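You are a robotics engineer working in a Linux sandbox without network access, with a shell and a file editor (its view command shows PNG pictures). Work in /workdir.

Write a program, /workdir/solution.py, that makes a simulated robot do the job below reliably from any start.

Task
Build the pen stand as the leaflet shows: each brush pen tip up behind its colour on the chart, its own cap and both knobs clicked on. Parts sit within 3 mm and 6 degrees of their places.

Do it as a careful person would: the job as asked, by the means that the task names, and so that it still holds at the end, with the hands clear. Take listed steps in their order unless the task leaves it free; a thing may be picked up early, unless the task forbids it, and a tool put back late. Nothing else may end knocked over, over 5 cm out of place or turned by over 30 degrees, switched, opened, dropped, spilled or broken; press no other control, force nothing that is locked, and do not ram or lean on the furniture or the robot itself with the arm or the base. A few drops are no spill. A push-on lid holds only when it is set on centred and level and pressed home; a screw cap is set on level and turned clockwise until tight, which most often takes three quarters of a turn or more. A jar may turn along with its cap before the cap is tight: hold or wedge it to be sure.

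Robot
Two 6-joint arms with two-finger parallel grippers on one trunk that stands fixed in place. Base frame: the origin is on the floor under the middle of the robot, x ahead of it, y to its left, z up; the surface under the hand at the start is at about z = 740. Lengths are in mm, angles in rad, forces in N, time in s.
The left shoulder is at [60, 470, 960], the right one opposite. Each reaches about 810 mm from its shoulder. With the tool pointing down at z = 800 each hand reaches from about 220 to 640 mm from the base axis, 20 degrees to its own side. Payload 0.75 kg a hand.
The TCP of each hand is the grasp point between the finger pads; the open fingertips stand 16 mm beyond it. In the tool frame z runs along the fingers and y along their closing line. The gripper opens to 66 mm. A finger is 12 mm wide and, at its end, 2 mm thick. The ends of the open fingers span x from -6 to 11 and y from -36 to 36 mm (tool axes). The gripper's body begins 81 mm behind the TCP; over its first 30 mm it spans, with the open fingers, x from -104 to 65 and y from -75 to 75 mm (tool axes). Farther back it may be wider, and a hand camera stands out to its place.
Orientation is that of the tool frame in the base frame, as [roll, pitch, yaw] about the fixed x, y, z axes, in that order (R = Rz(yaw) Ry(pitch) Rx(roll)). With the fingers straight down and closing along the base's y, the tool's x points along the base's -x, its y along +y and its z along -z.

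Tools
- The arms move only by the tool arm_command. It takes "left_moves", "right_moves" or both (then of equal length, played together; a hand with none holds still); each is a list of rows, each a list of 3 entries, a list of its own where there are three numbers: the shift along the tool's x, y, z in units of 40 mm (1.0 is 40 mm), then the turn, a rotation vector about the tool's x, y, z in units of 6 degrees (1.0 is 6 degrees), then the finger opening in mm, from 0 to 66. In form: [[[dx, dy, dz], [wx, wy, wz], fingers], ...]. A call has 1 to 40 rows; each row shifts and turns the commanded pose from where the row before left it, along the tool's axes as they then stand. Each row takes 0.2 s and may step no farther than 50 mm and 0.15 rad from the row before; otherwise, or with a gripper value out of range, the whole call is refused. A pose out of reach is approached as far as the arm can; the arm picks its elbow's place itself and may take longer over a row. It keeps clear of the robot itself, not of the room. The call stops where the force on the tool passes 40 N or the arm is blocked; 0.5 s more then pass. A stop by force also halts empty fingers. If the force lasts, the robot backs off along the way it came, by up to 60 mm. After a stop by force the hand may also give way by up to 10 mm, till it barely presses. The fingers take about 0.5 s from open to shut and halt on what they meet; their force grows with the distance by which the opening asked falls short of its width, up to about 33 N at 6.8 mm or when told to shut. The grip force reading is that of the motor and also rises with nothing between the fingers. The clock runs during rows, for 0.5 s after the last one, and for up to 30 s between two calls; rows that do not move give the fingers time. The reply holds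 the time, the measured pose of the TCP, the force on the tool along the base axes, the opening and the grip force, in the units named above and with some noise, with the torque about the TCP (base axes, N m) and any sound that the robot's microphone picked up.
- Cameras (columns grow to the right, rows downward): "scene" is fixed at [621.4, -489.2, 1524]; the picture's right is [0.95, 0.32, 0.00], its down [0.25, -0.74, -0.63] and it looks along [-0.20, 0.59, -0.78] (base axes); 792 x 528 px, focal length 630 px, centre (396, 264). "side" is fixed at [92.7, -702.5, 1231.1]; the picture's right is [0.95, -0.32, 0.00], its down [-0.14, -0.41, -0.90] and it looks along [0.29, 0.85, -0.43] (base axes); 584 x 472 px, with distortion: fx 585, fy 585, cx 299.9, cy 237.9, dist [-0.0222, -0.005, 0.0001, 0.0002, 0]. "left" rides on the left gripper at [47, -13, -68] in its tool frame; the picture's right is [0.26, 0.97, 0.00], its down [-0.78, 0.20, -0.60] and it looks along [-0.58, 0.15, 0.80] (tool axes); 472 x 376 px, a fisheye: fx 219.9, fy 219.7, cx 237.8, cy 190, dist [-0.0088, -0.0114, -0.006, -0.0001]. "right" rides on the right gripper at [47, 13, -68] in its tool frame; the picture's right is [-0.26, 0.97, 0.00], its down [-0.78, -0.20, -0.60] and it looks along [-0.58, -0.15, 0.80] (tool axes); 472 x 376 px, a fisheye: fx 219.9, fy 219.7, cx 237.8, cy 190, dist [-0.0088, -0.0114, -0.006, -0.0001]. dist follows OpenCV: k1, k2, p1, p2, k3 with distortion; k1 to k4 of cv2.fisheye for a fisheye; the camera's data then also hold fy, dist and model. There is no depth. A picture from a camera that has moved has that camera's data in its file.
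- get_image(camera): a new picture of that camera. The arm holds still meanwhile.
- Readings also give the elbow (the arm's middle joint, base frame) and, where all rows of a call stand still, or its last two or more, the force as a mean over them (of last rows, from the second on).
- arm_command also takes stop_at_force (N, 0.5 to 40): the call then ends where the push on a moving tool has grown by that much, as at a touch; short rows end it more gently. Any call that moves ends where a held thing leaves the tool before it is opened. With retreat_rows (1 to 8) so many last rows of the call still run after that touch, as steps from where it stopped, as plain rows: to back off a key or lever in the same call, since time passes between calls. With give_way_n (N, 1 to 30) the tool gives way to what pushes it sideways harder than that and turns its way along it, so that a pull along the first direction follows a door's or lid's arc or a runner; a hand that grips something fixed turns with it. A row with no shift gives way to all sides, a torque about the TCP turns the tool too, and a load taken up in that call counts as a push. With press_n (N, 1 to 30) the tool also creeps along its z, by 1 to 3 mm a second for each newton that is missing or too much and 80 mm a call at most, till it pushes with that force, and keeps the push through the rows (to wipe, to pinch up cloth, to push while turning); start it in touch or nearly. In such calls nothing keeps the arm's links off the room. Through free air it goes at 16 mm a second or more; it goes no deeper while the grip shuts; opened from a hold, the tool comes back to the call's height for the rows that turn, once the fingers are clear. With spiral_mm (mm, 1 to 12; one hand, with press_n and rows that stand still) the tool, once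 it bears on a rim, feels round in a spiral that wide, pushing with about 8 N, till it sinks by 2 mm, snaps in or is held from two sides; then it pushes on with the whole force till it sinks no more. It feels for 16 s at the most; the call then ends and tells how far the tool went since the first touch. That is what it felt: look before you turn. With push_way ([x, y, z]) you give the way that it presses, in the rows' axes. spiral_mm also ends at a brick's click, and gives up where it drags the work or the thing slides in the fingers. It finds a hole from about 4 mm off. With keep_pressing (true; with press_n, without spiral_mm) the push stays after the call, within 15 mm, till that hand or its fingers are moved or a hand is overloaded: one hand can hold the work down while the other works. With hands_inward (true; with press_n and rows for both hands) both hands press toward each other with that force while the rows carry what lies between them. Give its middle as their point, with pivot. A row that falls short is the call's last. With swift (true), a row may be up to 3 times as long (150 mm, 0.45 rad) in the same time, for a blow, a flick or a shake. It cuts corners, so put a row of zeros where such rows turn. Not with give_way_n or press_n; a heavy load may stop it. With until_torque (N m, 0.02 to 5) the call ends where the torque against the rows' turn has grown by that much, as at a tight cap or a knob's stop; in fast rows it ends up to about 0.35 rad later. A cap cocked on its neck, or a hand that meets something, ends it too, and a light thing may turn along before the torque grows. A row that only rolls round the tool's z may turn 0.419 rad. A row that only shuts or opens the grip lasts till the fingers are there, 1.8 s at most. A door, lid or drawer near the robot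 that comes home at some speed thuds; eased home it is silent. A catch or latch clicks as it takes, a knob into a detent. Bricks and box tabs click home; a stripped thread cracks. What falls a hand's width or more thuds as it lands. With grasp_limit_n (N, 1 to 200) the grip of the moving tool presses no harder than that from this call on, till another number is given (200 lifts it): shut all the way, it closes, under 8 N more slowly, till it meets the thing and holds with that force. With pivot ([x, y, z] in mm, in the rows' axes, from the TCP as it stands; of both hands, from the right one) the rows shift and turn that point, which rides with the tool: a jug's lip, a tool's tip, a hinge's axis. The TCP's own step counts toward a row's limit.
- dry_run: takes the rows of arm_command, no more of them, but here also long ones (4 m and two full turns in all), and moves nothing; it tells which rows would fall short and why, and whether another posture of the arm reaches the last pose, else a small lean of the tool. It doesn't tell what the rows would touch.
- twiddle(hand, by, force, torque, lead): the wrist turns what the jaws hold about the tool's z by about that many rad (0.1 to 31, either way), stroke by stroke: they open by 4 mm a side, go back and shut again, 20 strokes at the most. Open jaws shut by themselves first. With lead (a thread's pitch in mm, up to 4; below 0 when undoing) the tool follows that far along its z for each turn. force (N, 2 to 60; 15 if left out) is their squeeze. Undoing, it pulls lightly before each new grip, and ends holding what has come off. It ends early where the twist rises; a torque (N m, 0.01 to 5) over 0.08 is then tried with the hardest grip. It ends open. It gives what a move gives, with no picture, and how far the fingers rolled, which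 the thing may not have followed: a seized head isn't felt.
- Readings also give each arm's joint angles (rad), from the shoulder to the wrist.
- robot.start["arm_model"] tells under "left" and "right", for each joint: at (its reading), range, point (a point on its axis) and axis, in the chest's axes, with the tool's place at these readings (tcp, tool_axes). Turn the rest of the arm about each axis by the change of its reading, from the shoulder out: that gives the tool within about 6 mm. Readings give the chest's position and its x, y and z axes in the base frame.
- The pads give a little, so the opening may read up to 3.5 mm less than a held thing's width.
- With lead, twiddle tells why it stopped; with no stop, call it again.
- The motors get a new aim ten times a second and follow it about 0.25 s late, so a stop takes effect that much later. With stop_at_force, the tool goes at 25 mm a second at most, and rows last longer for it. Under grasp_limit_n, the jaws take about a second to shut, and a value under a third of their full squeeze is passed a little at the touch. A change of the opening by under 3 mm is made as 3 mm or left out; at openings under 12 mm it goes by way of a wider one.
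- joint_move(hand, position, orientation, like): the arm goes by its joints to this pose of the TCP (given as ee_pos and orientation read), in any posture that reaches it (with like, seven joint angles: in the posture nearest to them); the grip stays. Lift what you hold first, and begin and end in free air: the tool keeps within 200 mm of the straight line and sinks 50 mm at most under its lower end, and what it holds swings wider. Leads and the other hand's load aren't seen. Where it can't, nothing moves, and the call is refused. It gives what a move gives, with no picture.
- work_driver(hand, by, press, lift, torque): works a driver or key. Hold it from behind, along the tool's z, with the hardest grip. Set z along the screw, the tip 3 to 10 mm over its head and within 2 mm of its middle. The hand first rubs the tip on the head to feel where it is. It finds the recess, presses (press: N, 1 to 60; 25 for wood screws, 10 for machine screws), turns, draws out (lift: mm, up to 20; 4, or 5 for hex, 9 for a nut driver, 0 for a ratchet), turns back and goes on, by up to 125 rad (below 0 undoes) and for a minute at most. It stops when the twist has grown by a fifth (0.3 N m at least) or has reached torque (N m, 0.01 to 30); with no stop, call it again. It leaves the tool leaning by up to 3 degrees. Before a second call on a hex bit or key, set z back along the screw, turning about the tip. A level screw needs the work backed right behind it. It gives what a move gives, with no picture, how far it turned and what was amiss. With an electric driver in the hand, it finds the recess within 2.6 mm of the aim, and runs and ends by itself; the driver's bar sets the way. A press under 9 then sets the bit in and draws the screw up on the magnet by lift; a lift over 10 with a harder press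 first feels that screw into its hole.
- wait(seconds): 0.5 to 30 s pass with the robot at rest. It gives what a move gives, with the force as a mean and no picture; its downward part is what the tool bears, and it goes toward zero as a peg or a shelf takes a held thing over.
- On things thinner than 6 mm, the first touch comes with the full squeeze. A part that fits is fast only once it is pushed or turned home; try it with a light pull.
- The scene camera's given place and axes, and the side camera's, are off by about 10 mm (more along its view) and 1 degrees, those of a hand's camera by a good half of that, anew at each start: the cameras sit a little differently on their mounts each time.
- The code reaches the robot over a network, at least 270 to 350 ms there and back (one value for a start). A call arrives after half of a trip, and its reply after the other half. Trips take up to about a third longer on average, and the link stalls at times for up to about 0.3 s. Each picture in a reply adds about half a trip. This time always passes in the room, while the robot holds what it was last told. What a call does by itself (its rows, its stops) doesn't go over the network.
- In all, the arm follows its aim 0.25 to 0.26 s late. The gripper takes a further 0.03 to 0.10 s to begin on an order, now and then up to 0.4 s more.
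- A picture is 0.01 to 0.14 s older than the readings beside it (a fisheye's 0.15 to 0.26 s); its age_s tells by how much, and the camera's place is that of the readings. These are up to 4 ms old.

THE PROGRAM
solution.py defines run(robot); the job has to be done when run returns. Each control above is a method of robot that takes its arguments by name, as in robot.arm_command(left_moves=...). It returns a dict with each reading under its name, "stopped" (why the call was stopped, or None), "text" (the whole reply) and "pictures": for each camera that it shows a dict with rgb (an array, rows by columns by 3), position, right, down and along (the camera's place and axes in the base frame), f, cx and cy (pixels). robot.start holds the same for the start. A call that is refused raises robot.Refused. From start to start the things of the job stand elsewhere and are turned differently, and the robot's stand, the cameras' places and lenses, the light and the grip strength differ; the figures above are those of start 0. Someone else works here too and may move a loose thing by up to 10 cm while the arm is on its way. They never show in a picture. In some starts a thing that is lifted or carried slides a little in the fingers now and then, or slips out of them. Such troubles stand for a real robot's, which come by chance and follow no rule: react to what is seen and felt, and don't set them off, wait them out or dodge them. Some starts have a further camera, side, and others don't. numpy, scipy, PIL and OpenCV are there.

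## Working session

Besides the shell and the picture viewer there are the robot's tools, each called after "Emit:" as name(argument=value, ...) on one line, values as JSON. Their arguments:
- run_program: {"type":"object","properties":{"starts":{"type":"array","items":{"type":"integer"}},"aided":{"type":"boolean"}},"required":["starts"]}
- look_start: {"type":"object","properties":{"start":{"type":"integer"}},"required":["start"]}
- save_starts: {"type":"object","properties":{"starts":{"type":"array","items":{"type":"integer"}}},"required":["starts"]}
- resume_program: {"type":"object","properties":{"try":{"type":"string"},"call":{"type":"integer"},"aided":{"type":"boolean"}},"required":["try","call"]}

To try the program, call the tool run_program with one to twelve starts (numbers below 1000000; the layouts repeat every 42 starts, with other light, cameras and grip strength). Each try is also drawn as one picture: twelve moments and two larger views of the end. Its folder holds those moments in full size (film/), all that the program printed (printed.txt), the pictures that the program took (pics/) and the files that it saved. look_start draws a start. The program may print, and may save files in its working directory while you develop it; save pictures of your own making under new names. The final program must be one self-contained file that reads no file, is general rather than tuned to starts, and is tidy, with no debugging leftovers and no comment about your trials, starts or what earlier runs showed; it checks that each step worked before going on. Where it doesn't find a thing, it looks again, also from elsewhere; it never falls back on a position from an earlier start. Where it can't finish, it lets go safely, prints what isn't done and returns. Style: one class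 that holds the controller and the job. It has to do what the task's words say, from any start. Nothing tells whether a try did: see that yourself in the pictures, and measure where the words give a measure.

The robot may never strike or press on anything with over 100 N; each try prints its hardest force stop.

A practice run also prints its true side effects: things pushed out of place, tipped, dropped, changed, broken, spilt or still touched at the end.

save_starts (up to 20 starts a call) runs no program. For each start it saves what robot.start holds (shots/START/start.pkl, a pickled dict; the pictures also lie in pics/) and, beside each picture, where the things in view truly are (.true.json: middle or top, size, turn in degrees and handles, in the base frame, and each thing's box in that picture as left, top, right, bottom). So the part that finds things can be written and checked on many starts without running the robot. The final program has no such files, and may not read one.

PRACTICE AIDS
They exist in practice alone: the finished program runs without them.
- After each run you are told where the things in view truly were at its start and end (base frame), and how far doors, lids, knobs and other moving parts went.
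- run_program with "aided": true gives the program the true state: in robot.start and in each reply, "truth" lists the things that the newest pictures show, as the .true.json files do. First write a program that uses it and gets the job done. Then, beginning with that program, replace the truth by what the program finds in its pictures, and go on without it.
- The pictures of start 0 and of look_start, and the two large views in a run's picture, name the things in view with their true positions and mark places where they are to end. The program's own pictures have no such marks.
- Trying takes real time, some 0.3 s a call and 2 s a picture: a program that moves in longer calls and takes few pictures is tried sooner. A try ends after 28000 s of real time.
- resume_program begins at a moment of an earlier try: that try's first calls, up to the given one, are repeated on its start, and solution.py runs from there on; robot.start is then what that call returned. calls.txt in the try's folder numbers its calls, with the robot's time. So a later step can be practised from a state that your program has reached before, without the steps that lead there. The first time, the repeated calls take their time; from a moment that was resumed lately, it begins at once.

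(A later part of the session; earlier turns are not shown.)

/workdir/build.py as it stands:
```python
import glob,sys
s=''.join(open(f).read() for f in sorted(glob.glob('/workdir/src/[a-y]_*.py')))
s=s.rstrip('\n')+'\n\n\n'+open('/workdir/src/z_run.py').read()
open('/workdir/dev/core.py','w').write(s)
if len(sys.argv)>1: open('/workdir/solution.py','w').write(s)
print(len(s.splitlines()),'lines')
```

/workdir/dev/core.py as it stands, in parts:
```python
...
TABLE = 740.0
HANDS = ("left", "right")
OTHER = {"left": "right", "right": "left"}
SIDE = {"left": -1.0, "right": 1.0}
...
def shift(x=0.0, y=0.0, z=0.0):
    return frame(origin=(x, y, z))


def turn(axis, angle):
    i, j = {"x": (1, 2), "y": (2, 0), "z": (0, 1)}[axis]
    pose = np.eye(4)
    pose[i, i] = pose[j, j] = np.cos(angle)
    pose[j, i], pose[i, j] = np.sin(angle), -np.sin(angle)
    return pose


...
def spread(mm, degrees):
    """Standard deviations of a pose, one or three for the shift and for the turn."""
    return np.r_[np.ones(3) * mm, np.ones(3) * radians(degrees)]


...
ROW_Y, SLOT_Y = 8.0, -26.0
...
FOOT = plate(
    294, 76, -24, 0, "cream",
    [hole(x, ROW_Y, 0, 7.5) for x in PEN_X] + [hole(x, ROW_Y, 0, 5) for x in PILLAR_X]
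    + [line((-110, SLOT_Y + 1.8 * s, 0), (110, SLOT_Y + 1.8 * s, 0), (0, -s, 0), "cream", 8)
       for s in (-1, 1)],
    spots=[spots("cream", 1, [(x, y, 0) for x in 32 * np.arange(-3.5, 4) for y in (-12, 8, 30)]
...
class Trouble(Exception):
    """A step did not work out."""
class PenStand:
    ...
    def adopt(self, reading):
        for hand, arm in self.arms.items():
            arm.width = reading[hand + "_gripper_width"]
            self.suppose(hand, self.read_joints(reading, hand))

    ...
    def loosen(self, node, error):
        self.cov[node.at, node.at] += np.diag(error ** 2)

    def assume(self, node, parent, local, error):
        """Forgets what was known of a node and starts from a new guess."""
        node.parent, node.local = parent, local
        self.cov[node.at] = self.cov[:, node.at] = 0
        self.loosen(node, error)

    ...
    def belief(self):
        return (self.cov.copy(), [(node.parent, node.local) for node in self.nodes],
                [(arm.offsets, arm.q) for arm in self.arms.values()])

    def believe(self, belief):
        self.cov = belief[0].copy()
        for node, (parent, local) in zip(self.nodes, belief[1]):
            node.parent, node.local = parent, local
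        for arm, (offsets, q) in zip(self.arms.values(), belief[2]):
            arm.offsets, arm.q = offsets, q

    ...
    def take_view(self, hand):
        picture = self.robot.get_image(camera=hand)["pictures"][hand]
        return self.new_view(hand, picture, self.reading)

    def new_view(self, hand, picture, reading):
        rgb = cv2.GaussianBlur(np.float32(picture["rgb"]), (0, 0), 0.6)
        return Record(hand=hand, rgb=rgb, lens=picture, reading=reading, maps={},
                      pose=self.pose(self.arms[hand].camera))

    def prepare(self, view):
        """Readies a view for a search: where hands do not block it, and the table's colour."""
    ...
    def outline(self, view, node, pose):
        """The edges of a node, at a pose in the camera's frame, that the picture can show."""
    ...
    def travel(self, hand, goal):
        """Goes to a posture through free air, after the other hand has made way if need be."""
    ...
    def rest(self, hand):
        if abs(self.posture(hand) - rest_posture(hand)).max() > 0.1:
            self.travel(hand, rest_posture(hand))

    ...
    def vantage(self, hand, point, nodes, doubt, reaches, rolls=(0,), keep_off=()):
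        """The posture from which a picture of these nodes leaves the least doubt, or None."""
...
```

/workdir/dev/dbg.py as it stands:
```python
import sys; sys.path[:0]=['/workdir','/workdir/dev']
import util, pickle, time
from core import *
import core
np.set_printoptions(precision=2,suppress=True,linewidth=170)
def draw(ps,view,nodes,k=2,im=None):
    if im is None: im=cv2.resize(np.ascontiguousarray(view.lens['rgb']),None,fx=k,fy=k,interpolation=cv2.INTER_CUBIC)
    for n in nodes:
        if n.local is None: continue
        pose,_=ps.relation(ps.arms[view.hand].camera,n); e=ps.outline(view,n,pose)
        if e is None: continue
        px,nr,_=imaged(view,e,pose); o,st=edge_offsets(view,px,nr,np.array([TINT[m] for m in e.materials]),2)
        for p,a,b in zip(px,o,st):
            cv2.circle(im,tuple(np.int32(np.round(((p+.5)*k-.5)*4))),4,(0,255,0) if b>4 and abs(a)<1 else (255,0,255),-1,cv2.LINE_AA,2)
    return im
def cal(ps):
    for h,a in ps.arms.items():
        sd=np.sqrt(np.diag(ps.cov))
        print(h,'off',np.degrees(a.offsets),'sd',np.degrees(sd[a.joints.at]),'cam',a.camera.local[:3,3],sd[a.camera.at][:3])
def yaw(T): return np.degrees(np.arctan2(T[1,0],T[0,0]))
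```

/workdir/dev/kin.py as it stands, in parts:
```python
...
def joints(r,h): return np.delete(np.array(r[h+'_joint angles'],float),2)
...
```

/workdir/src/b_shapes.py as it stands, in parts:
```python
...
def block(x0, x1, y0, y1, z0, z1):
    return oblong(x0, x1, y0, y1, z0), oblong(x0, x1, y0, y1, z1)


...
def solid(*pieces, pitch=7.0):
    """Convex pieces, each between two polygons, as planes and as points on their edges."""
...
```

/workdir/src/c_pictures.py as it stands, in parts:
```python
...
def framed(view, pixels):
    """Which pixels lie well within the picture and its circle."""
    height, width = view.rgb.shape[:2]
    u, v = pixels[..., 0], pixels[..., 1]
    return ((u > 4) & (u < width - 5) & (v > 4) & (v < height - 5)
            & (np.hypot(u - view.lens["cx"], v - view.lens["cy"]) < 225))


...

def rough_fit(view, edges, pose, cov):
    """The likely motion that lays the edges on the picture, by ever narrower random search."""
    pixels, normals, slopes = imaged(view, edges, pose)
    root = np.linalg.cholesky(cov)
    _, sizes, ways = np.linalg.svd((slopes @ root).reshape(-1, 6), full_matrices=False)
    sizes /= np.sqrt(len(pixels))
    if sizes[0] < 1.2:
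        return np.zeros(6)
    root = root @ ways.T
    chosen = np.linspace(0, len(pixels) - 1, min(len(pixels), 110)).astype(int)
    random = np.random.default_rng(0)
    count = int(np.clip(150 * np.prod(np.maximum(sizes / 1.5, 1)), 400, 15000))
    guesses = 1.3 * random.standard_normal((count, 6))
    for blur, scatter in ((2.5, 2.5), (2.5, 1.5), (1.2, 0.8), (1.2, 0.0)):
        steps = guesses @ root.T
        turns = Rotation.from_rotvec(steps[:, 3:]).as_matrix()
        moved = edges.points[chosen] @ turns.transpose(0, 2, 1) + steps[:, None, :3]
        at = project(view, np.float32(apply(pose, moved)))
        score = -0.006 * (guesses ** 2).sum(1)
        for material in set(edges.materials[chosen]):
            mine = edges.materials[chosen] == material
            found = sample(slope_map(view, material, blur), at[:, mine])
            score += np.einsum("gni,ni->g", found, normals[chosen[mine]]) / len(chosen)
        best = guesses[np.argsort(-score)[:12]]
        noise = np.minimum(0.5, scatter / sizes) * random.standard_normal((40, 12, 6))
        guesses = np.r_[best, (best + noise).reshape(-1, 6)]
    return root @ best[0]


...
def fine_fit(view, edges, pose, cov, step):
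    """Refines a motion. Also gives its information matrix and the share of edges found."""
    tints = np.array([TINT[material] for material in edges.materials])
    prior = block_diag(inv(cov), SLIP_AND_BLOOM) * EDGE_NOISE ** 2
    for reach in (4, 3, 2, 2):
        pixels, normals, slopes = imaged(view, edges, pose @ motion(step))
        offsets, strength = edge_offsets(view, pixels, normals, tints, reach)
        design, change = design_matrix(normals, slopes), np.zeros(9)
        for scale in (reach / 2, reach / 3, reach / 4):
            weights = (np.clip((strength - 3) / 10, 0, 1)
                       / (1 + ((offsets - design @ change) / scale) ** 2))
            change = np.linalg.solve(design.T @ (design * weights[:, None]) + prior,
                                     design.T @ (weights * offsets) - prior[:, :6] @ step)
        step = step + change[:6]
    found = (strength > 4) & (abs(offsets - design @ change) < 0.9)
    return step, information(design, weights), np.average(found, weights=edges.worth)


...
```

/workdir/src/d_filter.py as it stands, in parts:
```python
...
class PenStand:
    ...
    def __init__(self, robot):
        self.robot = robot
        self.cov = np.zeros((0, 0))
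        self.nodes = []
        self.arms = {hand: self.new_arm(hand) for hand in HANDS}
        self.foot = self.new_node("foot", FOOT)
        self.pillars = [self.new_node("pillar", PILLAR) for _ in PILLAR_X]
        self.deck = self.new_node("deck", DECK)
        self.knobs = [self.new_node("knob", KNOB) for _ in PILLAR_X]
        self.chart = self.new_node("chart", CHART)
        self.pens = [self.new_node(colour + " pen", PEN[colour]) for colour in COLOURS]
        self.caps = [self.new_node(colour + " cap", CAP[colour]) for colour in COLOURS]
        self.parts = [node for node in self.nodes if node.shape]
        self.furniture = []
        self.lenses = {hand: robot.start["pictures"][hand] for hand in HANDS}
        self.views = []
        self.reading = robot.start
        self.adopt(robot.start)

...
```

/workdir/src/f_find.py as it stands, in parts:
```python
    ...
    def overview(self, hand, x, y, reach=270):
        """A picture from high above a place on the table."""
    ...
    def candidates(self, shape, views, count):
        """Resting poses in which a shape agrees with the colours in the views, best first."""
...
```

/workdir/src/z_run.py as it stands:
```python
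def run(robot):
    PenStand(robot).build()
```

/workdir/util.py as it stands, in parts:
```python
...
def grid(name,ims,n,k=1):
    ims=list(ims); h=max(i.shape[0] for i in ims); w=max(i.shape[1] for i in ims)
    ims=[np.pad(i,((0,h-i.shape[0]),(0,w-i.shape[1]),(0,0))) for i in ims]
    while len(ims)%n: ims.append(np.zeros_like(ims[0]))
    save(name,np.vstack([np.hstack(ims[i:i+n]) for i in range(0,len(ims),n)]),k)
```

```bash
cd /workdir; df -h . | tail -1; ls runs/006_start0/pics | head -8; cat runs/006_start0/calls.txt | head -5; cd src; cat >> f_find.py <<'E'
    def rematch(self, view, node, enough=0.55):
        """Fits a node to an earlier picture."""
        self.adopt(view.reading)
        share = self.match(view, node, enough)
        view.pose = self.pose(self.arms[view.hand].camera)
        return share

    def find_foot(self, view):
        """Looks for the foot in one picture, which a robot not yet calibrated must make do with."""
        self.prepare(view)
        before, results = self.belief(), []
        for (_, pose), flip in product(self.candidates(FOOT, [view], 3), (0, 1)):
            guess = pose @ turn("z", flip * np.pi) @ shift(y=-2 * ROW_Y * flip)
            self.assume(self.foot, None, guess, spread((14, 14, 0.5), (0.2, 0.2, 3)))
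            share = self.match(view, self.foot, 0.85) or 0
            if share >= 0.85:
                edges = self.outline(view, self.foot, inv(view.pose) @ self.pose(self.foot))
                results.append((share, len(edges.points) if edges else 0, self.belief()))
            self.believe(before)
        whole = [result for result in results if result[1] > 200]
        if whole:
            self.believe(max(whole, key=lambda result: result[0])[2])
        return bool(whole)

    def calibrate(self):
        """Learns the errors of joints and cameras from the fingers and from views of the foot."""
        unknown = self.cov.copy()
        self.furniture = [(solid(block(150, 900, -900, 900, TABLE, TABLE + 75), pitch=300),
                           np.eye(4))]
        for hand, arm in self.arms.items():
            self.match(self.new_view(hand, self.lenses[hand], self.reading), arm.tool, 0.85)
        for hand, x, y in (("right", 500, 30), ("left", 500, 70), ("right", 420, -60),
                           ("left", 420, 170), ("right", 580, -60), ("left", 580, 170)):
            self.rest(OTHER[hand])
            view = self.overview(hand, x, y)
            self.match(view, self.arms[hand].tool, 0.85)
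            if self.find_foot(view):
                break
        else:
            raise Trouble("the foot is not to be seen")
        views = [view]
        for hand in (view.hand, OTHER[view.hand]):
            arm = self.arms[hand]
            self.rest(OTHER[hand])
            for reach in (240, 200, 170, 170, 170):
                q = self.vantage(hand, self.pose(self.foot)[:3, 3], [self.foot],
                                 lambda: np.linalg.slogdet(self.cov[arm.joints.at, arm.joints.at])[1],
                                 (reach, reach + 60), rolls=(-70, 0, 70))
                if q is not None:
                    self.travel(hand, q)
                    views.append(self.take_view(hand))
                    self.match(views[-1], arm.tool, 0.85)
                    self.match(views[-1], self.foot, 0.85)
        # A second pass, starting near the answer, is free of the first one's rough guesses.
        self.cov = unknown
        self.loosen(self.foot, spread((20, 20, 0.5), (0.2, 0.2, 4)))
        for view in views:
            self.rematch(view, self.arms[view.hand].tool, 0.8)
            self.rematch(view, self.foot, 0.85)
        self.adopt(self.reading)

    def survey(self):
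        """Pictures of the whole table."""
        self.views = []
        for hand in sorted(HANDS, key=lambda hand: abs(self.pose(self.arms[hand].tool)[1, 3])):
            self.rest(OTHER[hand])
            for x, y in ((620, 100), (470, 90), (310, 90), (310, 320), (470, 330), (620, 330)):
                view = self.overview(hand, x, -SIDE[hand] * y)
                self.match(view, self.foot, 0.85)
                view.pose = self.pose(self.arms[hand].camera)
                self.prepare(view)
                self.views.append(view)

E
cat > /workdir/dev/tap.py <<'E'
import sys; sys.path[:0]=['/workdir','/workdir/dev']
import pickle, time, traceback
from dbg import *
class Tap:
    def __init__(s,robot): s.robot=robot; s.start=robot.start; s.Refused=robot.Refused; s.log=[]; s.n=0; s.spent=0
    def __getattr__(s,name):
        def call(**kw):
            t=time.time(); r=getattr(s.robot,name)(**kw); s.n+=1; s.spent+=time.time()-t
            c=dict(r)
            if c.get('pictures'): c['pictures']={k:{**p,'rgb':cv2.imencode('.png',p['rgb'])[1]} for k,p in c['pictures'].items()}
            s.log.append((name,kw,c)); return r
        return call
    def dump(s,**more): pickle.dump(dict(start=s.start,log=s.log,**more),open('log.pkl','wb'))
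def load(run):
    D=pickle.load(open(f'/workdir/runs/{run}/log.pkl','rb')); return D
def unpack(r):
    r=dict(r)
    if r.get('pictures'): r['pictures']={k:{**p,'rgb':cv2.imdecode(p['rgb'],1)} for k,p in r['pictures'].items()}
    return r
class Replay:
    class Refused(Exception): pass
    def __init__(s,D): s.start=D['start']; s.log=D['log']; s.n=0
    def __getattr__(s,name):
        def call(**kw):
            if s.n>=len(s.log): raise EOFError
            n,k,r=s.log[s.n]; s.n+=1
            assert n==name,(s.n,n,name)
            return unpack(r)
        return call
E
cd /workdir; python3 build.py; cat > solution.py <<'E'
import sys; sys.path[:0]=['/workdir/dev']
from tap import *
class Dev(PenStand):
    def match(s,view,node,*a,**k):
        r=super().match(view,node,*a,**k); s.shares.append(f'{node.name[0]}{r or 0:.2f}'); return r
    def follow(s,hand,path,*a,**k):
        r=super().follow(hand,path,*a,**k); arm=s.arms[hand]
        s.moves.append((hand,path,arm.aim.copy(),arm.q.copy(),arm.offsets.copy(),arm.sag.copy())); return r
def run(robot):
    tap=Tap(robot); ps=Dev(tap); ps.shares=[]; ps.moves=[]; t=time.time()
    try:
        ps.calibrate(); ps.survey()
    except Exception: traceback.print_exc(file=sys.stdout)
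    print(*ps.shares[-34:]); cal(ps); print(ps.foot.local[:3,3],yaw(ps.foot.local),'calls',tap.n,round(tap.spent),round(time.time()-t),ps.reading['time'])
    for v in ps.views: v.maps={}; v.rgb=None
    tap.dump(moves=ps.moves,belief=ps.belief(),views=ps.views)
E
```

```text
/dev/vda        252G  2.0G   80G   3% /
000_left.json
000_left.png
000_right.json
000_right.png
000_scene.json
000_scene.png
000_side.json
000_side.png
1 2.1 s arm_command
2 3.5 s arm_command
3 3.8 s get_image
4 5.6 s arm_command
5 5.9 s get_image
1078 lines
```

Emit:
run_program(starts=[0], aided=true)

```text
start 0: the program ran to its end; ended at 107 s after 49 calls; force stops 0; side effects: none; picture: runs/007_start0/film.png
truly, at the start (base frame, mm): pen stand foot middle [468.0, 84.0, 752.0], turned -91.0 degrees; pillar middle [360.0, -270.0, 776.0], turned 94.0 degrees; pillar middle [529.0, -232.0, 776.0], turned -72.0 degrees; pen deck middle [371.0, -77.0, 756.0], turned -88.0 degrees; colour chart middle [559.0, 287.0, 765.0], turned -86.0 degrees; red brush pen middle [318.0, 236.0, 759.0], turned -78.0 degrees; orange brush pen middle [296.0, 342.0, 759.0], turned -78.0 degrees; yellow brush pen middle [332.0, 165.0, 759.0], turned -78.0 degrees; green brush pen middle [303.0, 307.0, 759.0], turned -78.0 degrees; blue brush pen middle [289.0, 377.0, 759.0], turned -78.0 degrees; purple brush pen middle [325.0, 200.0, 759.0], turned -78.0 degrees; pink brush pen middle [311.0, 271.0, 759.0], turned -78.0 degrees; pillar knob middle [530.0, -108.0, 765.0], turned -93.0 degrees; pillar knob middle [526.0, -168.0, 765.0], turned -93.0 degrees; red brush pen cap middle [272.0, -7.0, 768.0], turned -97.0 degrees; orange brush pen cap middle [272.0, -121.0, 758.0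], turned 157.0 degrees
truly, at the end (base frame, mm): pen stand foot middle [468.0, 84.0, 752.0], turned -91.0 degrees; pillar middle [360.0, -270.0, 776.0], turned 94.0 degrees; pillar middle [529.0, -232.0, 776.0], turned -72.0 degrees; pen deck middle [371.0, -77.0, 756.0], turned -88.0 degrees; colour chart middle [559.0, 287.0, 765.0], turned -86.0 degrees; red brush pen middle [318.0, 236.0, 759.0], turned -78.0 degrees; orange brush pen middle [296.0, 342.0, 759.0], turned -78.0 degrees; yellow brush pen middle [332.0, 165.0, 759.0], turned -78.0 degrees; green brush pen middle [303.0, 307.0, 759.0], turned -78.0 degrees; blue brush pen middle [289.0, 377.0, 759.0], turned -78.0 degrees; purple brush pen middle [325.0, 200.0, 759.0], turned -78.0 degrees; pink brush pen middle [311.0, 271.0, 759.0], turned -78.0 degrees; pillar knob middle [530.0, -108.0, 765.0], turned -93.0 degrees; pillar knob middle [526.0, -168.0, 765.0], turned -93.0 degrees; red brush pen cap middle [272.0, -7.0, 768.0], turned -97.0 degrees; orange brush pen cap middle [272.0, -121.0, 758.0], turned 157.0 degrees
t0.91 f0.99 t0.82 f0.84 t0.88 f1.00 t0.83 f1.00 t0.89 f1.00 t0.87 f0.84 t0.88 f1.00 t0.91 f1.00 t0.88 f1.00 t0.97 f0.99 t0.87 f1.00 f1.00 f1.00 f1.00 f0.95 f1.00 f1.00 f0.84 f0.91 f0.95 f0.00 f1.00 f0.00
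left off [ 0.62  0.06  0.37 -3.28 -0.75  2.28] sd [0.07 0.08 0.1  0.06 0.06 0.1 ] cam [ 45.27 -13.87 -59.46] [0.1  0.08 0.1 ]
right off [ 1.08  0.38 -0.21 -2.02 -1.38 -1.22] sd [0.05 0.12 0.18 0.07 0.08 0.12] cam [ 40.3    2.48 -55.4 ] [0.08 0.09 0.13]
[470.95  90.33 762.26] -89.89511063432363 calls 49 58 62 106.5
```

```bash
cd /workdir; cat > /tmp/a.py <<'E'
import sys; sys.path[:0]=['/workdir/dev']
from tap import *
D=load('007_start0'); ims=[]
class Dev(PenStand):
    def match(s,view,node,*a,**k):
        r=super().match(view,node,*a,**k); arm=s.arms[view.hand]
        if view.hand=='right':
            print(view.hand,node.name,r and round(r,2),arm.camera.local[:3,3],np.degrees(arm.offsets),arm.width,s.foot.local[:3,3] if s.foot.local is not None else '')
            if node is s.foot and len(ims)<40: ims.append(draw(s,view,[node,arm.tool],1))
        return r
ps=Dev(Replay(D)); ps.calibrate()
util.grid('a',ims[-12:],4)
E
OMP_NUM_THREADS=1 python3 /tmp/a.py
```

```text
right tool 0.95 [ 42.63   8.19 -61.88] [ 0.  0.  0. -0.  0.  0.] 65.9 
right tool 0.85 [ 42.58   8.23 -61.89] [-0. -0. -0.  0. -0.  0.] 65.9 
right foot 1.0 [ 42.58   8.24 -61.88] [ 0.47  0.27  0.12 -3.16 -0.2  -0.09] 65.9 [475.93  74.58 764.02]
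right foot 0.61 [ 42.58   8.23 -61.89] [-0. -0. -0.  0. -0.  0.] 65.9 [483.91  80.33 764.  ]
right foot 0.62 [ 42.58   8.23 -61.89] [-0. -0. -0.  0. -0.  0.] 65.9 [486.  79. 764.]
right foot 1.0 [ 42.58   8.24 -61.88] [ 0.37  0.27  0.12 -3.17 -0.19 -0.06] 65.9 [476.88  73.87 764.02]
right foot 1.0 [ 42.59   8.24 -61.88] [-0.13  0.2   0.22 -3.38  0.01  0.56] 65.9 [482.39  68.17 764.03]
right foot 0.62 [ 42.58   8.23 -61.89] [-0. -0. -0.  0. -0.  0.] 65.9 [480.91  47.33 764.  ]
right tool 0.82 [ 42.58   8.24 -61.88] [ 0.47  0.27  0.12 -3.16 -0.2  -0.09] 65.9 [475.93  74.58 764.02]
right foot 1.0 [ 42.57   8.24 -61.89] [-0.05  0.17  0.19 -2.14 -0.91 -2.62] 65.9 [475.5   76.99 764.04]
right tool 0.95 [ 42.58   8.26 -61.9 ] [-0.04  0.17  0.2  -2.14 -0.91 -2.62] 65.9 [475.44  77.03 764.04]
right foot 1.0 [ 42.57   8.22 -61.91] [-0.03  0.21  0.16 -2.05 -0.87 -2.76] 65.9 [474.88  77.41 764.04]
right tool 0.9 [ 42.58   8.21 -61.91] [-0.03  0.21  0.16 -2.05 -0.87 -2.76] 65.9 [474.87  77.4  764.04]
right foot 1.0 [ 42.57   8.2  -61.91] [-0.15  0.17  0.24 -2.06 -0.95 -2.76] 65.9 [476.01  76.73 764.04]
right tool 0.8 [ 42.57   8.2  -61.91] [-0.15  0.17  0.24 -2.06 -0.95 -2.76] 65.9 [476.01  76.73 764.04]
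right foot 1.0 [ 42.57   8.2  -61.91] [-0.14  0.16  0.25 -2.06 -0.96 -2.73] 65.9 [475.93  76.78 764.05]
right tool 0.88 [ 42.58   8.2  -61.92] [-0.14  0.17  0.25 -2.06 -0.96 -2.73] 65.9 [475.9   76.8  764.05]
right foot 1.0 [ 42.57   8.2  -61.92] [-0.13  0.17  0.25 -2.06 -0.95 -2.71] 65.9 [475.87  76.82 764.05]
right tool 0.91 [ 40.21   2.32 -55.25] [ 0.88  0.24  0.16 -2.07 -0.95 -2.58] 65.9 [466.58  84.26 763.76]
right foot 0.99 [ 40.21   2.32 -55.27] [ 0.89 -0.12 -0.03 -2.17 -0.58 -2.34] 65.9 [471.39  84.28 763.71]
right tool 0.82 [ 40.23   2.34 -55.15] [ 0.89 -0.14 -0.03 -2.13 -0.52 -2.36] 65.9 [471.33  84.2  763.71]
right foot 0.84 [ 40.23   2.34 -55.15] [ 0.89 -0.14 -0.03 -2.13 -0.52 -2.36] 65.9 [471.33  84.2  763.71]
right tool 0.88 [ 40.22   2.35 -55.17] [ 0.89 -0.13 -0.03 -2.13 -0.54 -2.35] 65.9 [471.35  84.24 763.71]
right foot 1.0 [ 40.22   2.4  -55.17] [ 0.92  0.46 -0.77 -2.01 -0.68 -1.85] 65.9 [473.27  88.23 763.69]
right tool 0.83 [ 40.23   2.39 -55.16] [ 0.92  0.46 -0.78 -2.01 -0.67 -1.85] 65.9 [473.27  88.2  763.69]
right foot 1.0 [ 40.27   2.35 -55.34] [ 1.01  0.62 -0.7  -2.26 -1.36 -1.69] 65.9 [473.46  92.72 763.51]
right tool 0.89 [ 40.27   2.35 -55.29] [ 1.01  0.62 -0.7  -2.26 -1.36 -1.69] 65.9 [473.53  92.75 763.5 ]
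right foot 1.0 [ 40.27   2.35 -55.3 ] [ 0.82  0.62 -0.7  -2.22 -1.3  -1.76] 65.9 [474.94  91.38 763.5 ]
right tool 0.87 [ 40.28   2.37 -55.27] [ 0.82  0.62 -0.7  -2.22 -1.31 -1.76] 65.9 [475.02  91.36 763.5 ]
right foot 0.84 [ 40.28   2.37 -55.27] [ 0.82  0.62 -0.7  -2.22 -1.31 -1.76] 65.9 [475.02  91.36 763.5 ]
```

View /workdir/v/a.png

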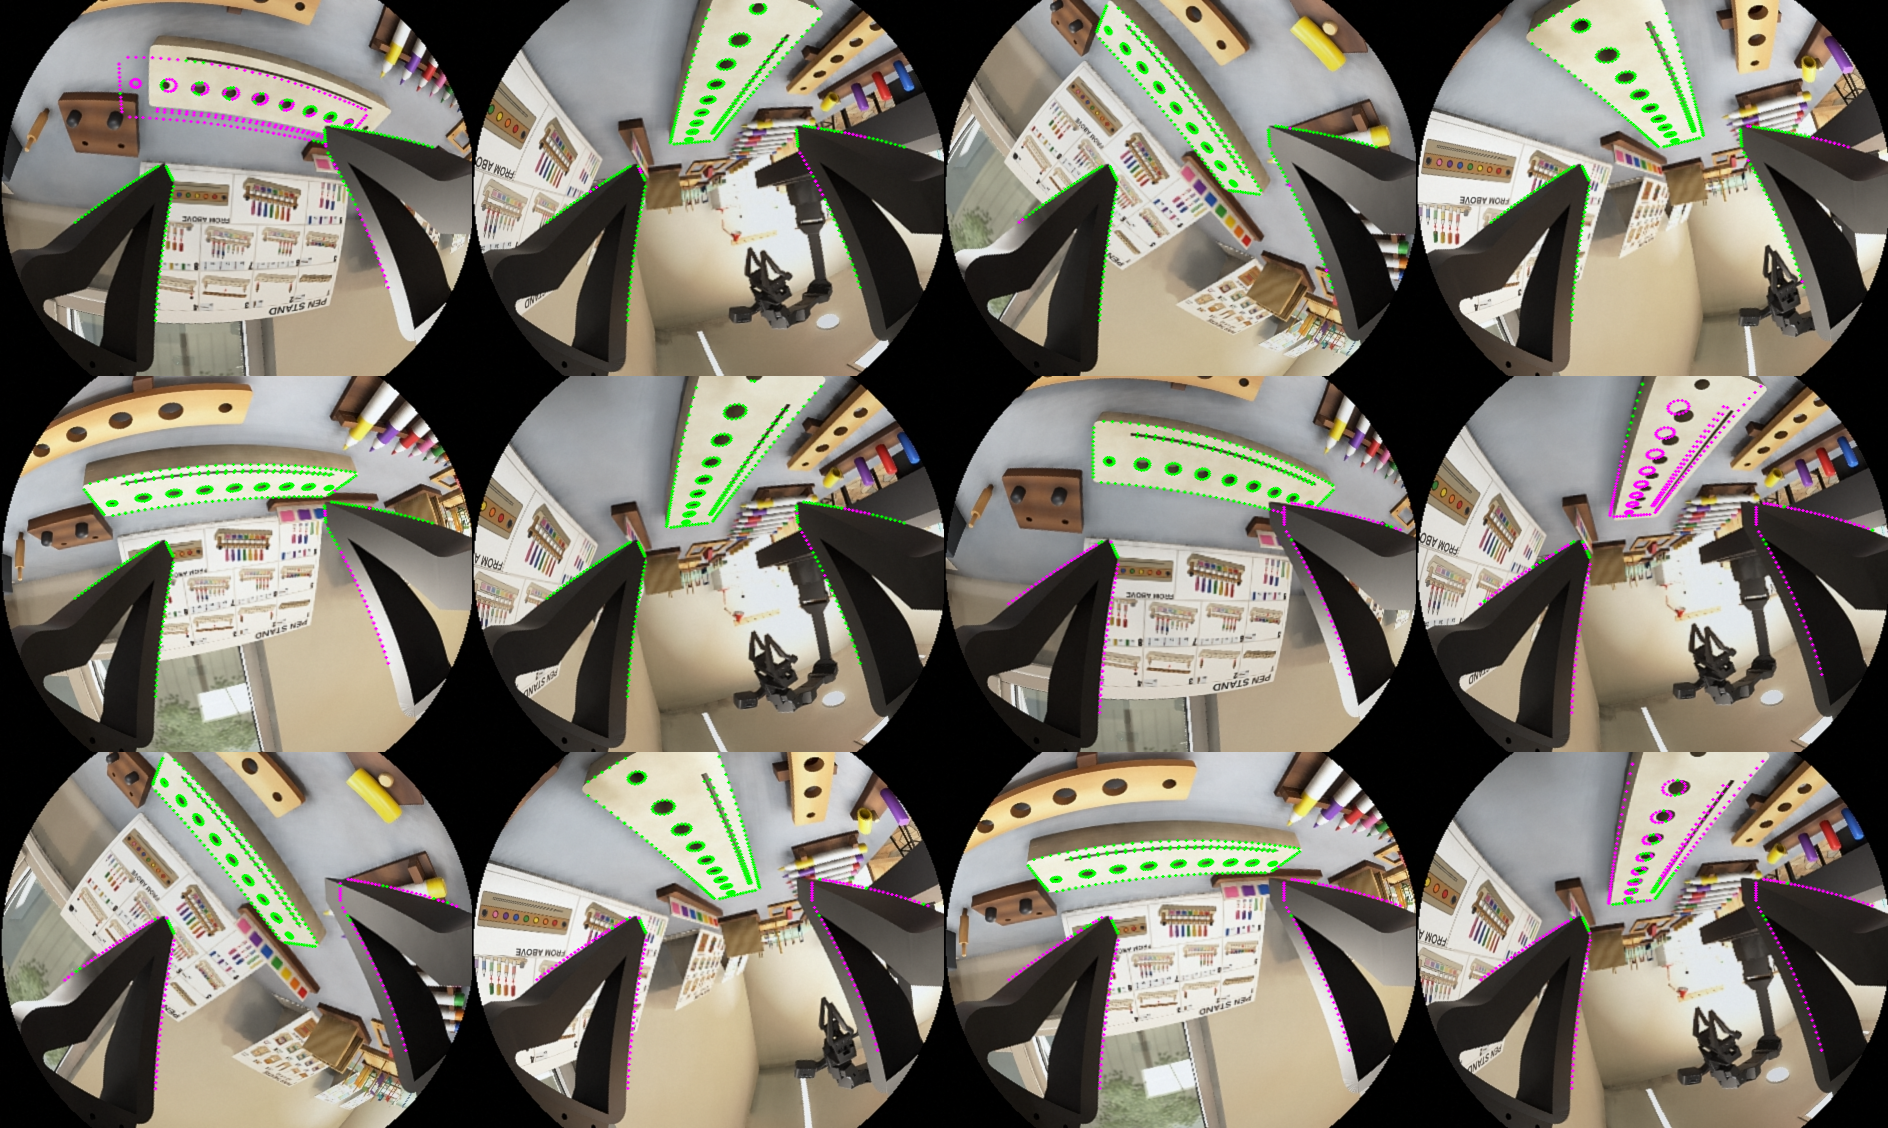

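```bash
cd /workdir/src; python3 - <<'E'
s=open('c_pictures.py').read()
s=s.replace('''    found = (strength > 4) & (abs(offsets - design @ change) < 0.9)
''','''    change[6:] = np.clip(change[6:], -0.5, 0.5)
    found = (strength > 4) & (abs(offsets - design @ change) < 0.9)
''')
open('c_pictures.py','w').write(s)
s=open('f_find.py').read()
a=s.index("    def find_foot(self")
s=s[:a]+'''    def survey(self):
        """Pictures of the whole table."""
        views = []
        for hand in sorted(HANDS, key=lambda hand: abs(self.pose(self.arms[hand].tool)[1, 3])):
            self.rest(OTHER[hand])
            for x, y in ((620, 100), (470, 70), (310, 90), (310, 320), (470, 330), (620, 330)):
                views.append(self.overview(hand, x, -SIDE[hand] * y))
        return views

    def fit_fingers(self, hand, views):
        """Places a camera by its own fingers, in the mean of its pictures, where glare fades."""
        view = self.new_view(hand, self.lenses[hand], self.reading)
        view.rgb = np.mean([view.rgb] + [v.rgb for v in views if v.hand == hand], 0)
        for enough in (0.95, 0.9, 0.85, 0.8, 0.7):
            if (self.match(view, self.arms[hand].tool, enough) or 0) >= enough:
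                return

    def find_foot(self, views):
        """Looks for the foot picture by picture, as these do not agree before calibration."""
        before, results = self.belief(), []
        for view in views:
            self.prepare(view)
            for (_, pose), flip in product(self.candidates(FOOT, [view], 2), (0, 1)):
                guess = pose @ turn("z", flip * np.pi) @ shift(y=-2 * ROW_Y * flip)
                self.assume(self.foot, None, guess, spread((14, 14, 0.5), (0.2, 0.2, 3)))
                share = self.match(view, self.foot, 0.85) or 0
                edges = self.outline(view, self.foot, inv(view.pose) @ self.pose(self.foot))
                if share >= 0.85 and edges and len(edges.points) > 200:
                    results.append((share, self.belief()))
                self.believe(before)
                self.prepare(view)
            if results and max(share for share, _ in results) > 0.97:
                break
        if results:
            self.believe(max(results, key=lambda result: result[0])[1])
        self.adopt(self.reading)
        return bool(results)

    def calibrate(self):
        """Surveys the table, and learns the robot's errors from its fingers and from the foot."""
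        views = self.survey()
        for hand in HANDS:
            self.fit_fingers(hand, views)
        unknown = self.cov.copy()
        if not self.find_foot(views[7:8] + views[1:2] + views):
            for hand, x, y in product(HANDS, (400, 540), (-100, 30, 160)):
                self.rest(OTHER[hand])
                if self.find_foot([self.overview(hand, x, y, 240)]):
                    break
            else:
                raise Trouble("the foot is not to be seen")
        close = []
        for hand in (views[-1].hand, views[0].hand):
            at = self.arms[hand].joints.at
            self.rest(OTHER[hand])
            for reach in (240, 200, 170, 170):
                q = self.vantage(hand, self.pose(self.foot)[:3, 3], [self.foot],
                                 lambda: np.linalg.slogdet(self.cov[at, at])[1],
                                 (reach, reach + 60), rolls=(-70, 0, 70))
                if q is not None:
                    self.travel(hand, q)
                    close.append(self.take_view(hand))
                    self.match(close[-1], self.foot, 0.85)
        # A second pass, starting near the answer, is free of the first one's rough guesses.
        self.cov = unknown
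        self.loosen(self.foot, spread((20, 20, 0.5), (0.2, 0.2, 4)))
        for view in close + views:
            self.rematch(view, self.foot, 0.85)
        for view in views:
            self.prepare(view)
        self.adopt(self.reading)
        return views

'''
open('f_find.py','w').write(s)
s=open('d_filter.py').read()
s=s.replace('''        height, width = view.rgb.shape[:2]
        pixels = np.dstack''','''        self.adopt(view.reading)
        view.pose = self.pose(self.arms[view.hand].camera)
        height, width = view.rgb.shape[:2]
        pixels = np.dstack''')
s=s.replace("        self.furniture = []\n","""        self.furniture = [(solid(block(150, 900, -900, 900, TABLE, TABLE + 75), pitch=300),
                           np.eye(4))]
""").replace("        self.views = []\n","")
open('d_filter.py','w').write(s)
s=open('c_pictures.py').read()
s=s.replace("random = np.random.default_rng(0)\n    ","")
s=s.replace("random.standard_normal","RANDOM.standard_normal").replace("def rough_fit(","RANDOM = np.random.default_rng(0)\n\n\ndef rough_fit(")
open('c_pictures.py','w').write(s)
E
cd /workdir; python3 build.py; sed -i 's/ps.calibrate(); ps.survey()/ps.views=ps.calibrate()/; s/ps.shares=\[\];/ps.shares=[]; ps.views=[];/; s/print(\*ps.shares\[-34:\])/print(*ps.shares[:4],"|",*ps.shares[-20:])/' solution.py; cat solution.py | tail -9
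```

```text
1090 lines
        s.moves.append((hand,path,arm.aim.copy(),arm.q.copy(),arm.offsets.copy(),arm.sag.copy())); return r
def run(robot):
    tap=Tap(robot); ps=Dev(tap); ps.shares=[]; ps.views=[]; ps.moves=[]; t=time.time()
    try:
        ps.views=ps.calibrate()
    except Exception: traceback.print_exc(file=sys.stdout)
    print(*ps.shares[:4],"|",*ps.shares[-20:]); cal(ps); print(ps.foot.local[:3,3],yaw(ps.foot.local),'calls',tap.n,round(tap.spent),round(time.time()-t),ps.reading['time'])
    for v in ps.views: v.maps={}; v.rgb=None
    tap.dump(moves=ps.moves,belief=ps.belief(),views=ps.views)
```

Emit:
run_program(starts=[0,3,9,11], aided=true)

```text
start 0: the program ran to its end; ended at 87 s after 43 calls; force stops 0; side effects: none; picture: runs/008_start0/film.png
truly, at the start (base frame, mm): pen stand foot middle [468.0, 84.0, 752.0], turned -91.0 degrees; pillar middle [360.0, -270.0, 776.0], turned 94.0 degrees; pillar middle [529.0, -232.0, 776.0], turned -72.0 degrees; pen deck middle [371.0, -77.0, 756.0], turned -88.0 degrees; colour chart middle [559.0, 287.0, 765.0], turned -86.0 degrees; red brush pen middle [318.0, 236.0, 759.0], turned -78.0 degrees; orange brush pen middle [296.0, 342.0, 759.0], turned -78.0 degrees; yellow brush pen middle [332.0, 165.0, 759.0], turned -78.0 degrees; green brush pen middle [303.0, 307.0, 759.0], turned -78.0 degrees; blue brush pen middle [289.0, 377.0, 759.0], turned -78.0 degrees; purple brush pen middle [325.0, 200.0, 759.0], turned -78.0 degrees; pink brush pen middle [311.0, 271.0, 759.0], turned -78.0 degrees; pillar knob middle [530.0, -108.0, 765.0], turned -93.0 degrees; pillar knob middle [526.0, -168.0, 765.0], turned -93.0 degrees; red brush pen cap middle [272.0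, -7.0, 768.0], turned -97.0 degrees; orange brush pen cap middle [272.0, -121.0, 758.0], turned 157.0 degrees
truly, at the end (base frame, mm): pen stand foot middle [468.0, 84.0, 752.0], turned -91.0 degrees; pillar middle [360.0, -270.0, 776.0], turned 94.0 degrees; pillar middle [529.0, -232.0, 776.0], turned -72.0 degrees; pen deck middle [371.0, -77.0, 756.0], turned -88.0 degrees; colour chart middle [559.0, 287.0, 765.0], turned -86.0 degrees; red brush pen middle [318.0, 236.0, 759.0], turned -78.0 degrees; orange brush pen middle [296.0, 342.0, 759.0], turned -78.0 degrees; yellow brush pen middle [332.0, 165.0, 759.0], turned -78.0 degrees; green brush pen middle [303.0, 307.0, 759.0], turned -78.0 degrees; blue brush pen middle [289.0, 377.0, 759.0], turned -78.0 degrees; purple brush pen middle [325.0, 200.0, 759.0], turned -78.0 degrees; pink brush pen middle [311.0, 271.0, 759.0], turned -78.0 degrees; pillar knob middle [530.0, -108.0, 765.0], turned -93.0 degrees; pillar knob middle [526.0, -168.0, 765.0], turned -93.0 degrees; red brush pen cap middle [272.0, -7.0, 768.0], turned -97.0 degrees; orange brush pen cap middle [272.0, -121.0, 758.0], turned 157.0 degrees
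t1.00 t1.00 f1.00 f0.70 | f1.00 f1.00 f1.00 f0.99 f1.00 f1.00 f1.00 f1.00 f1.00 f1.00 f1.00 f0.00 f1.00 f0.00 f1.00 f1.00 f1.00 f1.00 f1.00 f0.00
left off [ 1.23 -0.14  0.37 -3.21 -0.81  2.2 ] sd [0.06 0.09 0.11 0.06 0.07 0.12] cam [ 45.12 -13.89 -59.01] [0.16 0.15 0.2 ]
right off [ 0.85  0.34 -0.01 -2.02 -0.95 -2.63] sd [0.05 0.11 0.14 0.07 0.07 0.12] cam [ 42.46   8.28 -61.68] [0.16 0.15 0.21]
[467.61  84.96 763.83] -90.51671343355147 calls 43 49 52 86.1

start 3: the program ran to its end; ended at 84 s after 43 calls; force stops 0; side effects: none; picture: runs/008_start3/film.png
truly, at the start (base frame, mm): pen stand foot middle [506.0, 37.0, 752.0], turned 88.0 degrees; pillar middle [407.0, -459.0, 776.0], turned 147.0 degrees; pillar middle [480.0, -313.0, 776.0], turned 28.0 degrees; pen deck middle [416.0, -286.0, 756.0], turned -82.0 degrees; colour chart middle [601.0, 168.0, 765.0], turned -85.0 degrees; red brush pen middle [357.0, 60.0, 759.0], turned -90.0 degrees; orange brush pen middle [357.0, 168.0, 759.0], turned -90.0 degrees; yellow brush pen middle [357.0, -13.0, 759.0], turned -90.0 degrees; green brush pen middle [357.0, 132.0, 759.0], turned -90.0 degrees; blue brush pen middle [357.0, 203.0, 759.0], turned -90.0 degrees; purple brush pen middle [357.0, 23.0, 759.0], turned -90.0 degrees; pink brush pen middle [357.0, 95.0, 759.0], turned -90.0 degrees; pillar knob middle [533.0, -327.0, 765.0], turned -60.0 degrees; pillar knob middle [563.0, -379.0, 765.0], turned -60.0 degrees; red brush pen cap middle [318.0, -230.0, 768.0], turned -84.0 degrees; orange brush pen cap middle [331.0, -349.0, 768.0], turned -84.0 degrees
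truly, at the end (base frame, mm): pen stand foot middle [506.0, 37.0, 752.0], turned 88.0 degrees; pillar middle [407.0, -459.0, 776.0], turned 147.0 degrees; pillar middle [480.0, -313.0, 776.0], turned 28.0 degrees; pen deck middle [416.0, -286.0, 756.0], turned -82.0 degrees; colour chart middle [601.0, 168.0, 765.0], turned -85.0 degrees; red brush pen middle [357.0, 60.0, 759.0], turned -90.0 degrees; orange brush pen middle [357.0, 168.0, 759.0], turned -90.0 degrees; yellow brush pen middle [357.0, -13.0, 759.0], turned -90.0 degrees; green brush pen middle [357.0, 132.0, 759.0], turned -90.0 degrees; blue brush pen middle [357.0, 203.0, 759.0], turned -90.0 degrees; purple brush pen middle [357.0, 23.0, 759.0], turned -90.0 degrees; pink brush pen middle [357.0, 95.0, 759.0], turned -90.0 degrees; pillar knob middle [533.0, -327.0, 765.0], turned -60.0 degrees; pillar knob middle [563.0, -379.0, 765.0], turned -60.0 degrees; red brush pen cap middle [318.0, -230.0, 768.0], turned -84.0 degrees; orange brush pen cap middle [331.0, -349.0, 768.0], turned -84.0 degrees
t1.00 t1.00 f0.53 f0.35 | f0.93 f0.93 f0.86 f0.88 f0.87 f0.99 f0.81 f0.79 f0.97 f0.99 f0.82 f0.86 f1.00 f1.00 f1.00 f1.00 f0.86 f0.00 f1.00 f0.00
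left off [-0.2   0.13 -0.36  0.09 -0.21  2.12] sd [0.07 0.13 0.18 0.08 0.09 0.14] cam [ 45.78  -4.88 -68.76] [0.18 0.18 0.25]
right off [ 2.14  0.81 -0.61 -4.81 -2.18  5.4 ] sd [0.07 0.12 0.17 0.08 0.1  0.13] cam [ 37.33   9.63 -62.92] [0.15 0.16 0.21]
[509.31  40.01 764.13] 88.72348949551645 calls 43 47 52 83.0

start 9: the program ran to its end; ended at 81 s after 43 calls; force stops 0; side effects: none; picture: runs/008_start9/film.png
truly, at the start (base frame, mm): pen stand foot middle [513.0, -28.0, 752.0], turned -86.0 degrees; pillar middle [651.0, 16.0, 776.0], turned 105.0 degrees; pillar middle [539.0, -440.0, 749.0], turned 154.0 degrees; pen deck middle [407.0, -211.0, 756.0], turned -97.0 degrees; colour chart middle [622.0, 164.0, 765.0], turned -101.0 degrees; red brush pen middle [374.0, 139.0, 759.0], turned -96.0 degrees; orange brush pen middle [386.0, 247.0, 759.0], turned -96.0 degrees; yellow brush pen middle [367.0, 67.0, 759.0], turned -96.0 degrees; green brush pen middle [382.0, 211.0, 759.0], turned -96.0 degrees; blue brush pen middle [389.0, 282.0, 759.0], turned -96.0 degrees; purple brush pen middle [371.0, 103.0, 759.0], turned -96.0 degrees; pink brush pen middle [378.0, 174.0, 759.0], turned -96.0 degrees; pillar knob middle [526.0, -280.0, 765.0], turned -118.0 degrees; pillar knob middle [498.0, -333.0, 765.0], turned -118.0 degrees; red brush pen cap middle [304.0, -160.0, 768.0], turned -95.0 degrees; orange brush pen cap middle [276.0, -271.0, 758.0], turned -77.0 degrees
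truly, at the end (base frame, mm): pen stand foot middle [513.0, -28.0, 752.0], turned -86.0 degrees; pillar middle [651.0, 16.0, 776.0], turned 105.0 degrees; pillar middle [539.0, -440.0, 749.0], turned 154.0 degrees; pen deck middle [407.0, -211.0, 756.0], turned -97.0 degrees; colour chart middle [622.0, 164.0, 765.0], turned -101.0 degrees; red brush pen middle [374.0, 139.0, 759.0], turned -96.0 degrees; orange brush pen middle [386.0, 247.0, 759.0], turned -96.0 degrees; yellow brush pen middle [367.0, 67.0, 759.0], turned -96.0 degrees; green brush pen middle [382.0, 211.0, 759.0], turned -96.0 degrees; blue brush pen middle [389.0, 282.0, 759.0], turned -96.0 degrees; purple brush pen middle [371.0, 103.0, 759.0], turned -96.0 degrees; pink brush pen middle [378.0, 174.0, 759.0], turned -96.0 degrees; pillar knob middle [526.0, -280.0, 765.0], turned -118.0 degrees; pillar knob middle [498.0, -333.0, 765.0], turned -118.0 degrees; red brush pen cap middle [304.0, -160.0, 768.0], turned -95.0 degrees; orange brush pen cap middle [276.0, -271.0, 758.0], turned -77.0 degrees
  return _methods._mean(a, axis=axis, dtype=dtype,
  ret = um.true_divide(
t1.00 t1.00 f0.35 f0.64 | f0.00 f0.00 f0.00 f0.00 f0.99 f0.99 f0.99 f1.00 f1.00 f1.00 f0.99 f0.00 f1.00 f0.00 f0.00 f0.00 f0.00 f0.00 f0.00 f0.00
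left off [-0.03 -0.35  0.36  2.1  -1.05  1.31] sd [0.95 0.1  0.14 0.06 0.07 0.13] cam [ 46.33 -13.03 -63.64] [0.18 0.16 0.22]
right off [ 0.  0.  0. -0.  0. -0.] sd [1.2 0.6 0.6 2.5 2.  2.5] cam [ 44.23  11.95 -75.83] [0.24 0.24 0.32]
[509.68 -34.57 764.07] -86.19731184034524 calls 43 46 51 80.3

start 11: the program ran to its end; ended at 85 s after 43 calls; force stops 0; side effects: none; picture: runs/008_start11/film.png
truly, at the start (base frame, mm): pen stand foot middle [562.0, 66.0, 752.0], turned -91.0 degrees; pillar middle [616.0, -285.0, 776.0], turned 66.0 degrees; pillar middle [662.0, -179.0, 776.0], turned 118.0 degrees; pen deck middle [460.0, -192.0, 756.0], turned -87.0 degrees; colour chart middle [676.0, 141.0, 765.0], turned -90.0 degrees; red brush pen middle [384.0, 114.0, 759.0], turned -90.0 degrees; orange brush pen middle [384.0, 222.0, 759.0], turned -90.0 degrees; yellow brush pen middle [384.0, 41.0, 759.0], turned -90.0 degrees; green brush pen middle [384.0, 186.0, 759.0], turned -90.0 degrees; blue brush pen middle [384.0, 257.0, 759.0], turned -90.0 degrees; purple brush pen middle [384.0, 77.0, 759.0], turned -90.0 degrees; pink brush pen middle [384.0, 149.0, 759.0], turned -90.0 degrees; pillar knob middle [545.0, -159.0, 765.0], turned -92.0 degrees; pillar knob middle [543.0, -219.0, 765.0], turned -92.0 degrees; red brush pen cap middle [374.0, -146.0, 768.0], turned -101.0 degrees; orange brush pen cap middle [352.0, -264.0, 768.0], turned -101.0 degrees
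truly, at the end (base frame, mm): pen stand foot middle [562.0, 66.0, 752.0], turned -91.0 degrees; pillar middle [616.0, -285.0, 776.0], turned 66.0 degrees; pillar middle [662.0, -179.0, 776.0], turned 118.0 degrees; pen deck middle [460.0, -192.0, 756.0], turned -87.0 degrees; colour chart middle [676.0, 141.0, 765.0], turned -90.0 degrees; red brush pen middle [384.0, 114.0, 759.0], turned -90.0 degrees; orange brush pen middle [384.0, 222.0, 759.0], turned -90.0 degrees; yellow brush pen middle [384.0, 41.0, 759.0], turned -90.0 degrees; green brush pen middle [384.0, 186.0, 759.0], turned -90.0 degrees; blue brush pen middle [384.0, 257.0, 759.0], turned -90.0 degrees; purple brush pen middle [384.0, 77.0, 759.0], turned -90.0 degrees; pink brush pen middle [384.0, 149.0, 759.0], turned -90.0 degrees; pillar knob middle [545.0, -159.0, 765.0], turned -92.0 degrees; pillar knob middle [543.0, -219.0, 765.0], turned -92.0 degrees; red brush pen cap middle [374.0, -146.0, 768.0], turned -101.0 degrees; orange brush pen cap middle [352.0, -264.0, 768.0], turned -101.0 degrees
t1.00 t1.00 f1.00 f0.68 | f1.00 f1.00 f1.00 f1.00 f1.00 f1.00 f1.00 f1.00 f1.00 f1.00 f1.00 f1.00 f0.00 f1.00 f1.00 f1.00 f1.00 f1.00 f1.00 f1.00
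left off [ 0.06  0.11 -0.04 -0.29  0.96 -0.67] sd [0.06 0.1  0.14 0.06 0.07 0.13] cam [ 52.51 -10.6  -65.07] [0.2  0.16 0.24]
right off [ 0.75  0.26 -0.33 -1.54  0.61 -2.36] sd [0.05 0.12 0.19 0.08 0.09 0.13] cam [ 42.05  15.92 -63.18] [0.16 0.16 0.23]
[558.29  65.79 764.2 ] -91.25638696863076 calls 43 48 51 84.2
```

```bash
cd /workdir; cat > /tmp/a.py <<'E'
import sys; sys.path[:0]=['/workdir/dev']
from tap import *
ims=[]
for run in ('008_start3','008_start9'):
    D=load(run); got=[]
    class Dev(PenStand):
        def match(s,view,node,*a,**k):
            r=super().match(view,node,*a,**k); arm=s.arms[view.hand]
            got.append((view.hand,node.name,r,draw(s,view,[node],1))); return r
    ps=Dev(Replay(D)); ps.calibrate()
    print(*[f'{h[0]}{n[0]}{r or 0:.2f}' for h,n,r,i in got])
    ims+=[got[i][3] for i in ((-20,-18,-14,-13) if run[-1]=='3' else (1,-20,-19,-11))]
util.grid('a',ims,4)
E
OMP_NUM_THREADS=1 python3 /tmp/a.py 2>&1 | tail
```

```text
numpy/_core/fromnumeric.py:3860: RuntimeWarning: Mean of empty slice.
  return _methods._mean(a, axis=axis, dtype=dtype,
numpy/_core/_methods.py:136: RuntimeWarning: invalid value encountered in divide
  ret = um.true_divide(
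lt1.00 rt1.00 rf0.53 rf0.35 rf0.28 rf0.53 lf0.66 lf0.44 lf0.99 lf0.63 rf0.73 rf0.71 rf0.86 rf0.88 lf0.87 lf0.99 lf0.81 lf0.79 rf0.93 rf0.93 rf0.86 rf0.88 lf0.87 lf0.99 lf0.81 lf0.79 lf0.97 lf0.99 lf0.82 lf0.86 lf1.00 lf1.00 rf1.00 rf1.00 rf0.86 rf0.00 rf1.00 rf0.00
lt1.00 rt1.00 lf0.35 lf0.63 lf0.35 lf0.55 lf0.54 lf0.35 lf0.54 lf0.35 lf0.34 lf0.64 lf0.35 lf0.55 lf0.99 lf0.76 lf0.76 lf0.99 rf0.00 rf0.00 rf0.00 rf0.00 lf0.99 lf0.99 lf0.99 lf1.00 rf0.00 rf0.00 rf0.00 rf0.00 lf0.99 lf0.99 lf0.99 lf1.00 lf1.00 lf1.00 lf0.99 lf0.00 lf1.00 lf0.00 rf0.00 rf0.00 rf0.00 rf0.00 rf0.00 rf0.00
```

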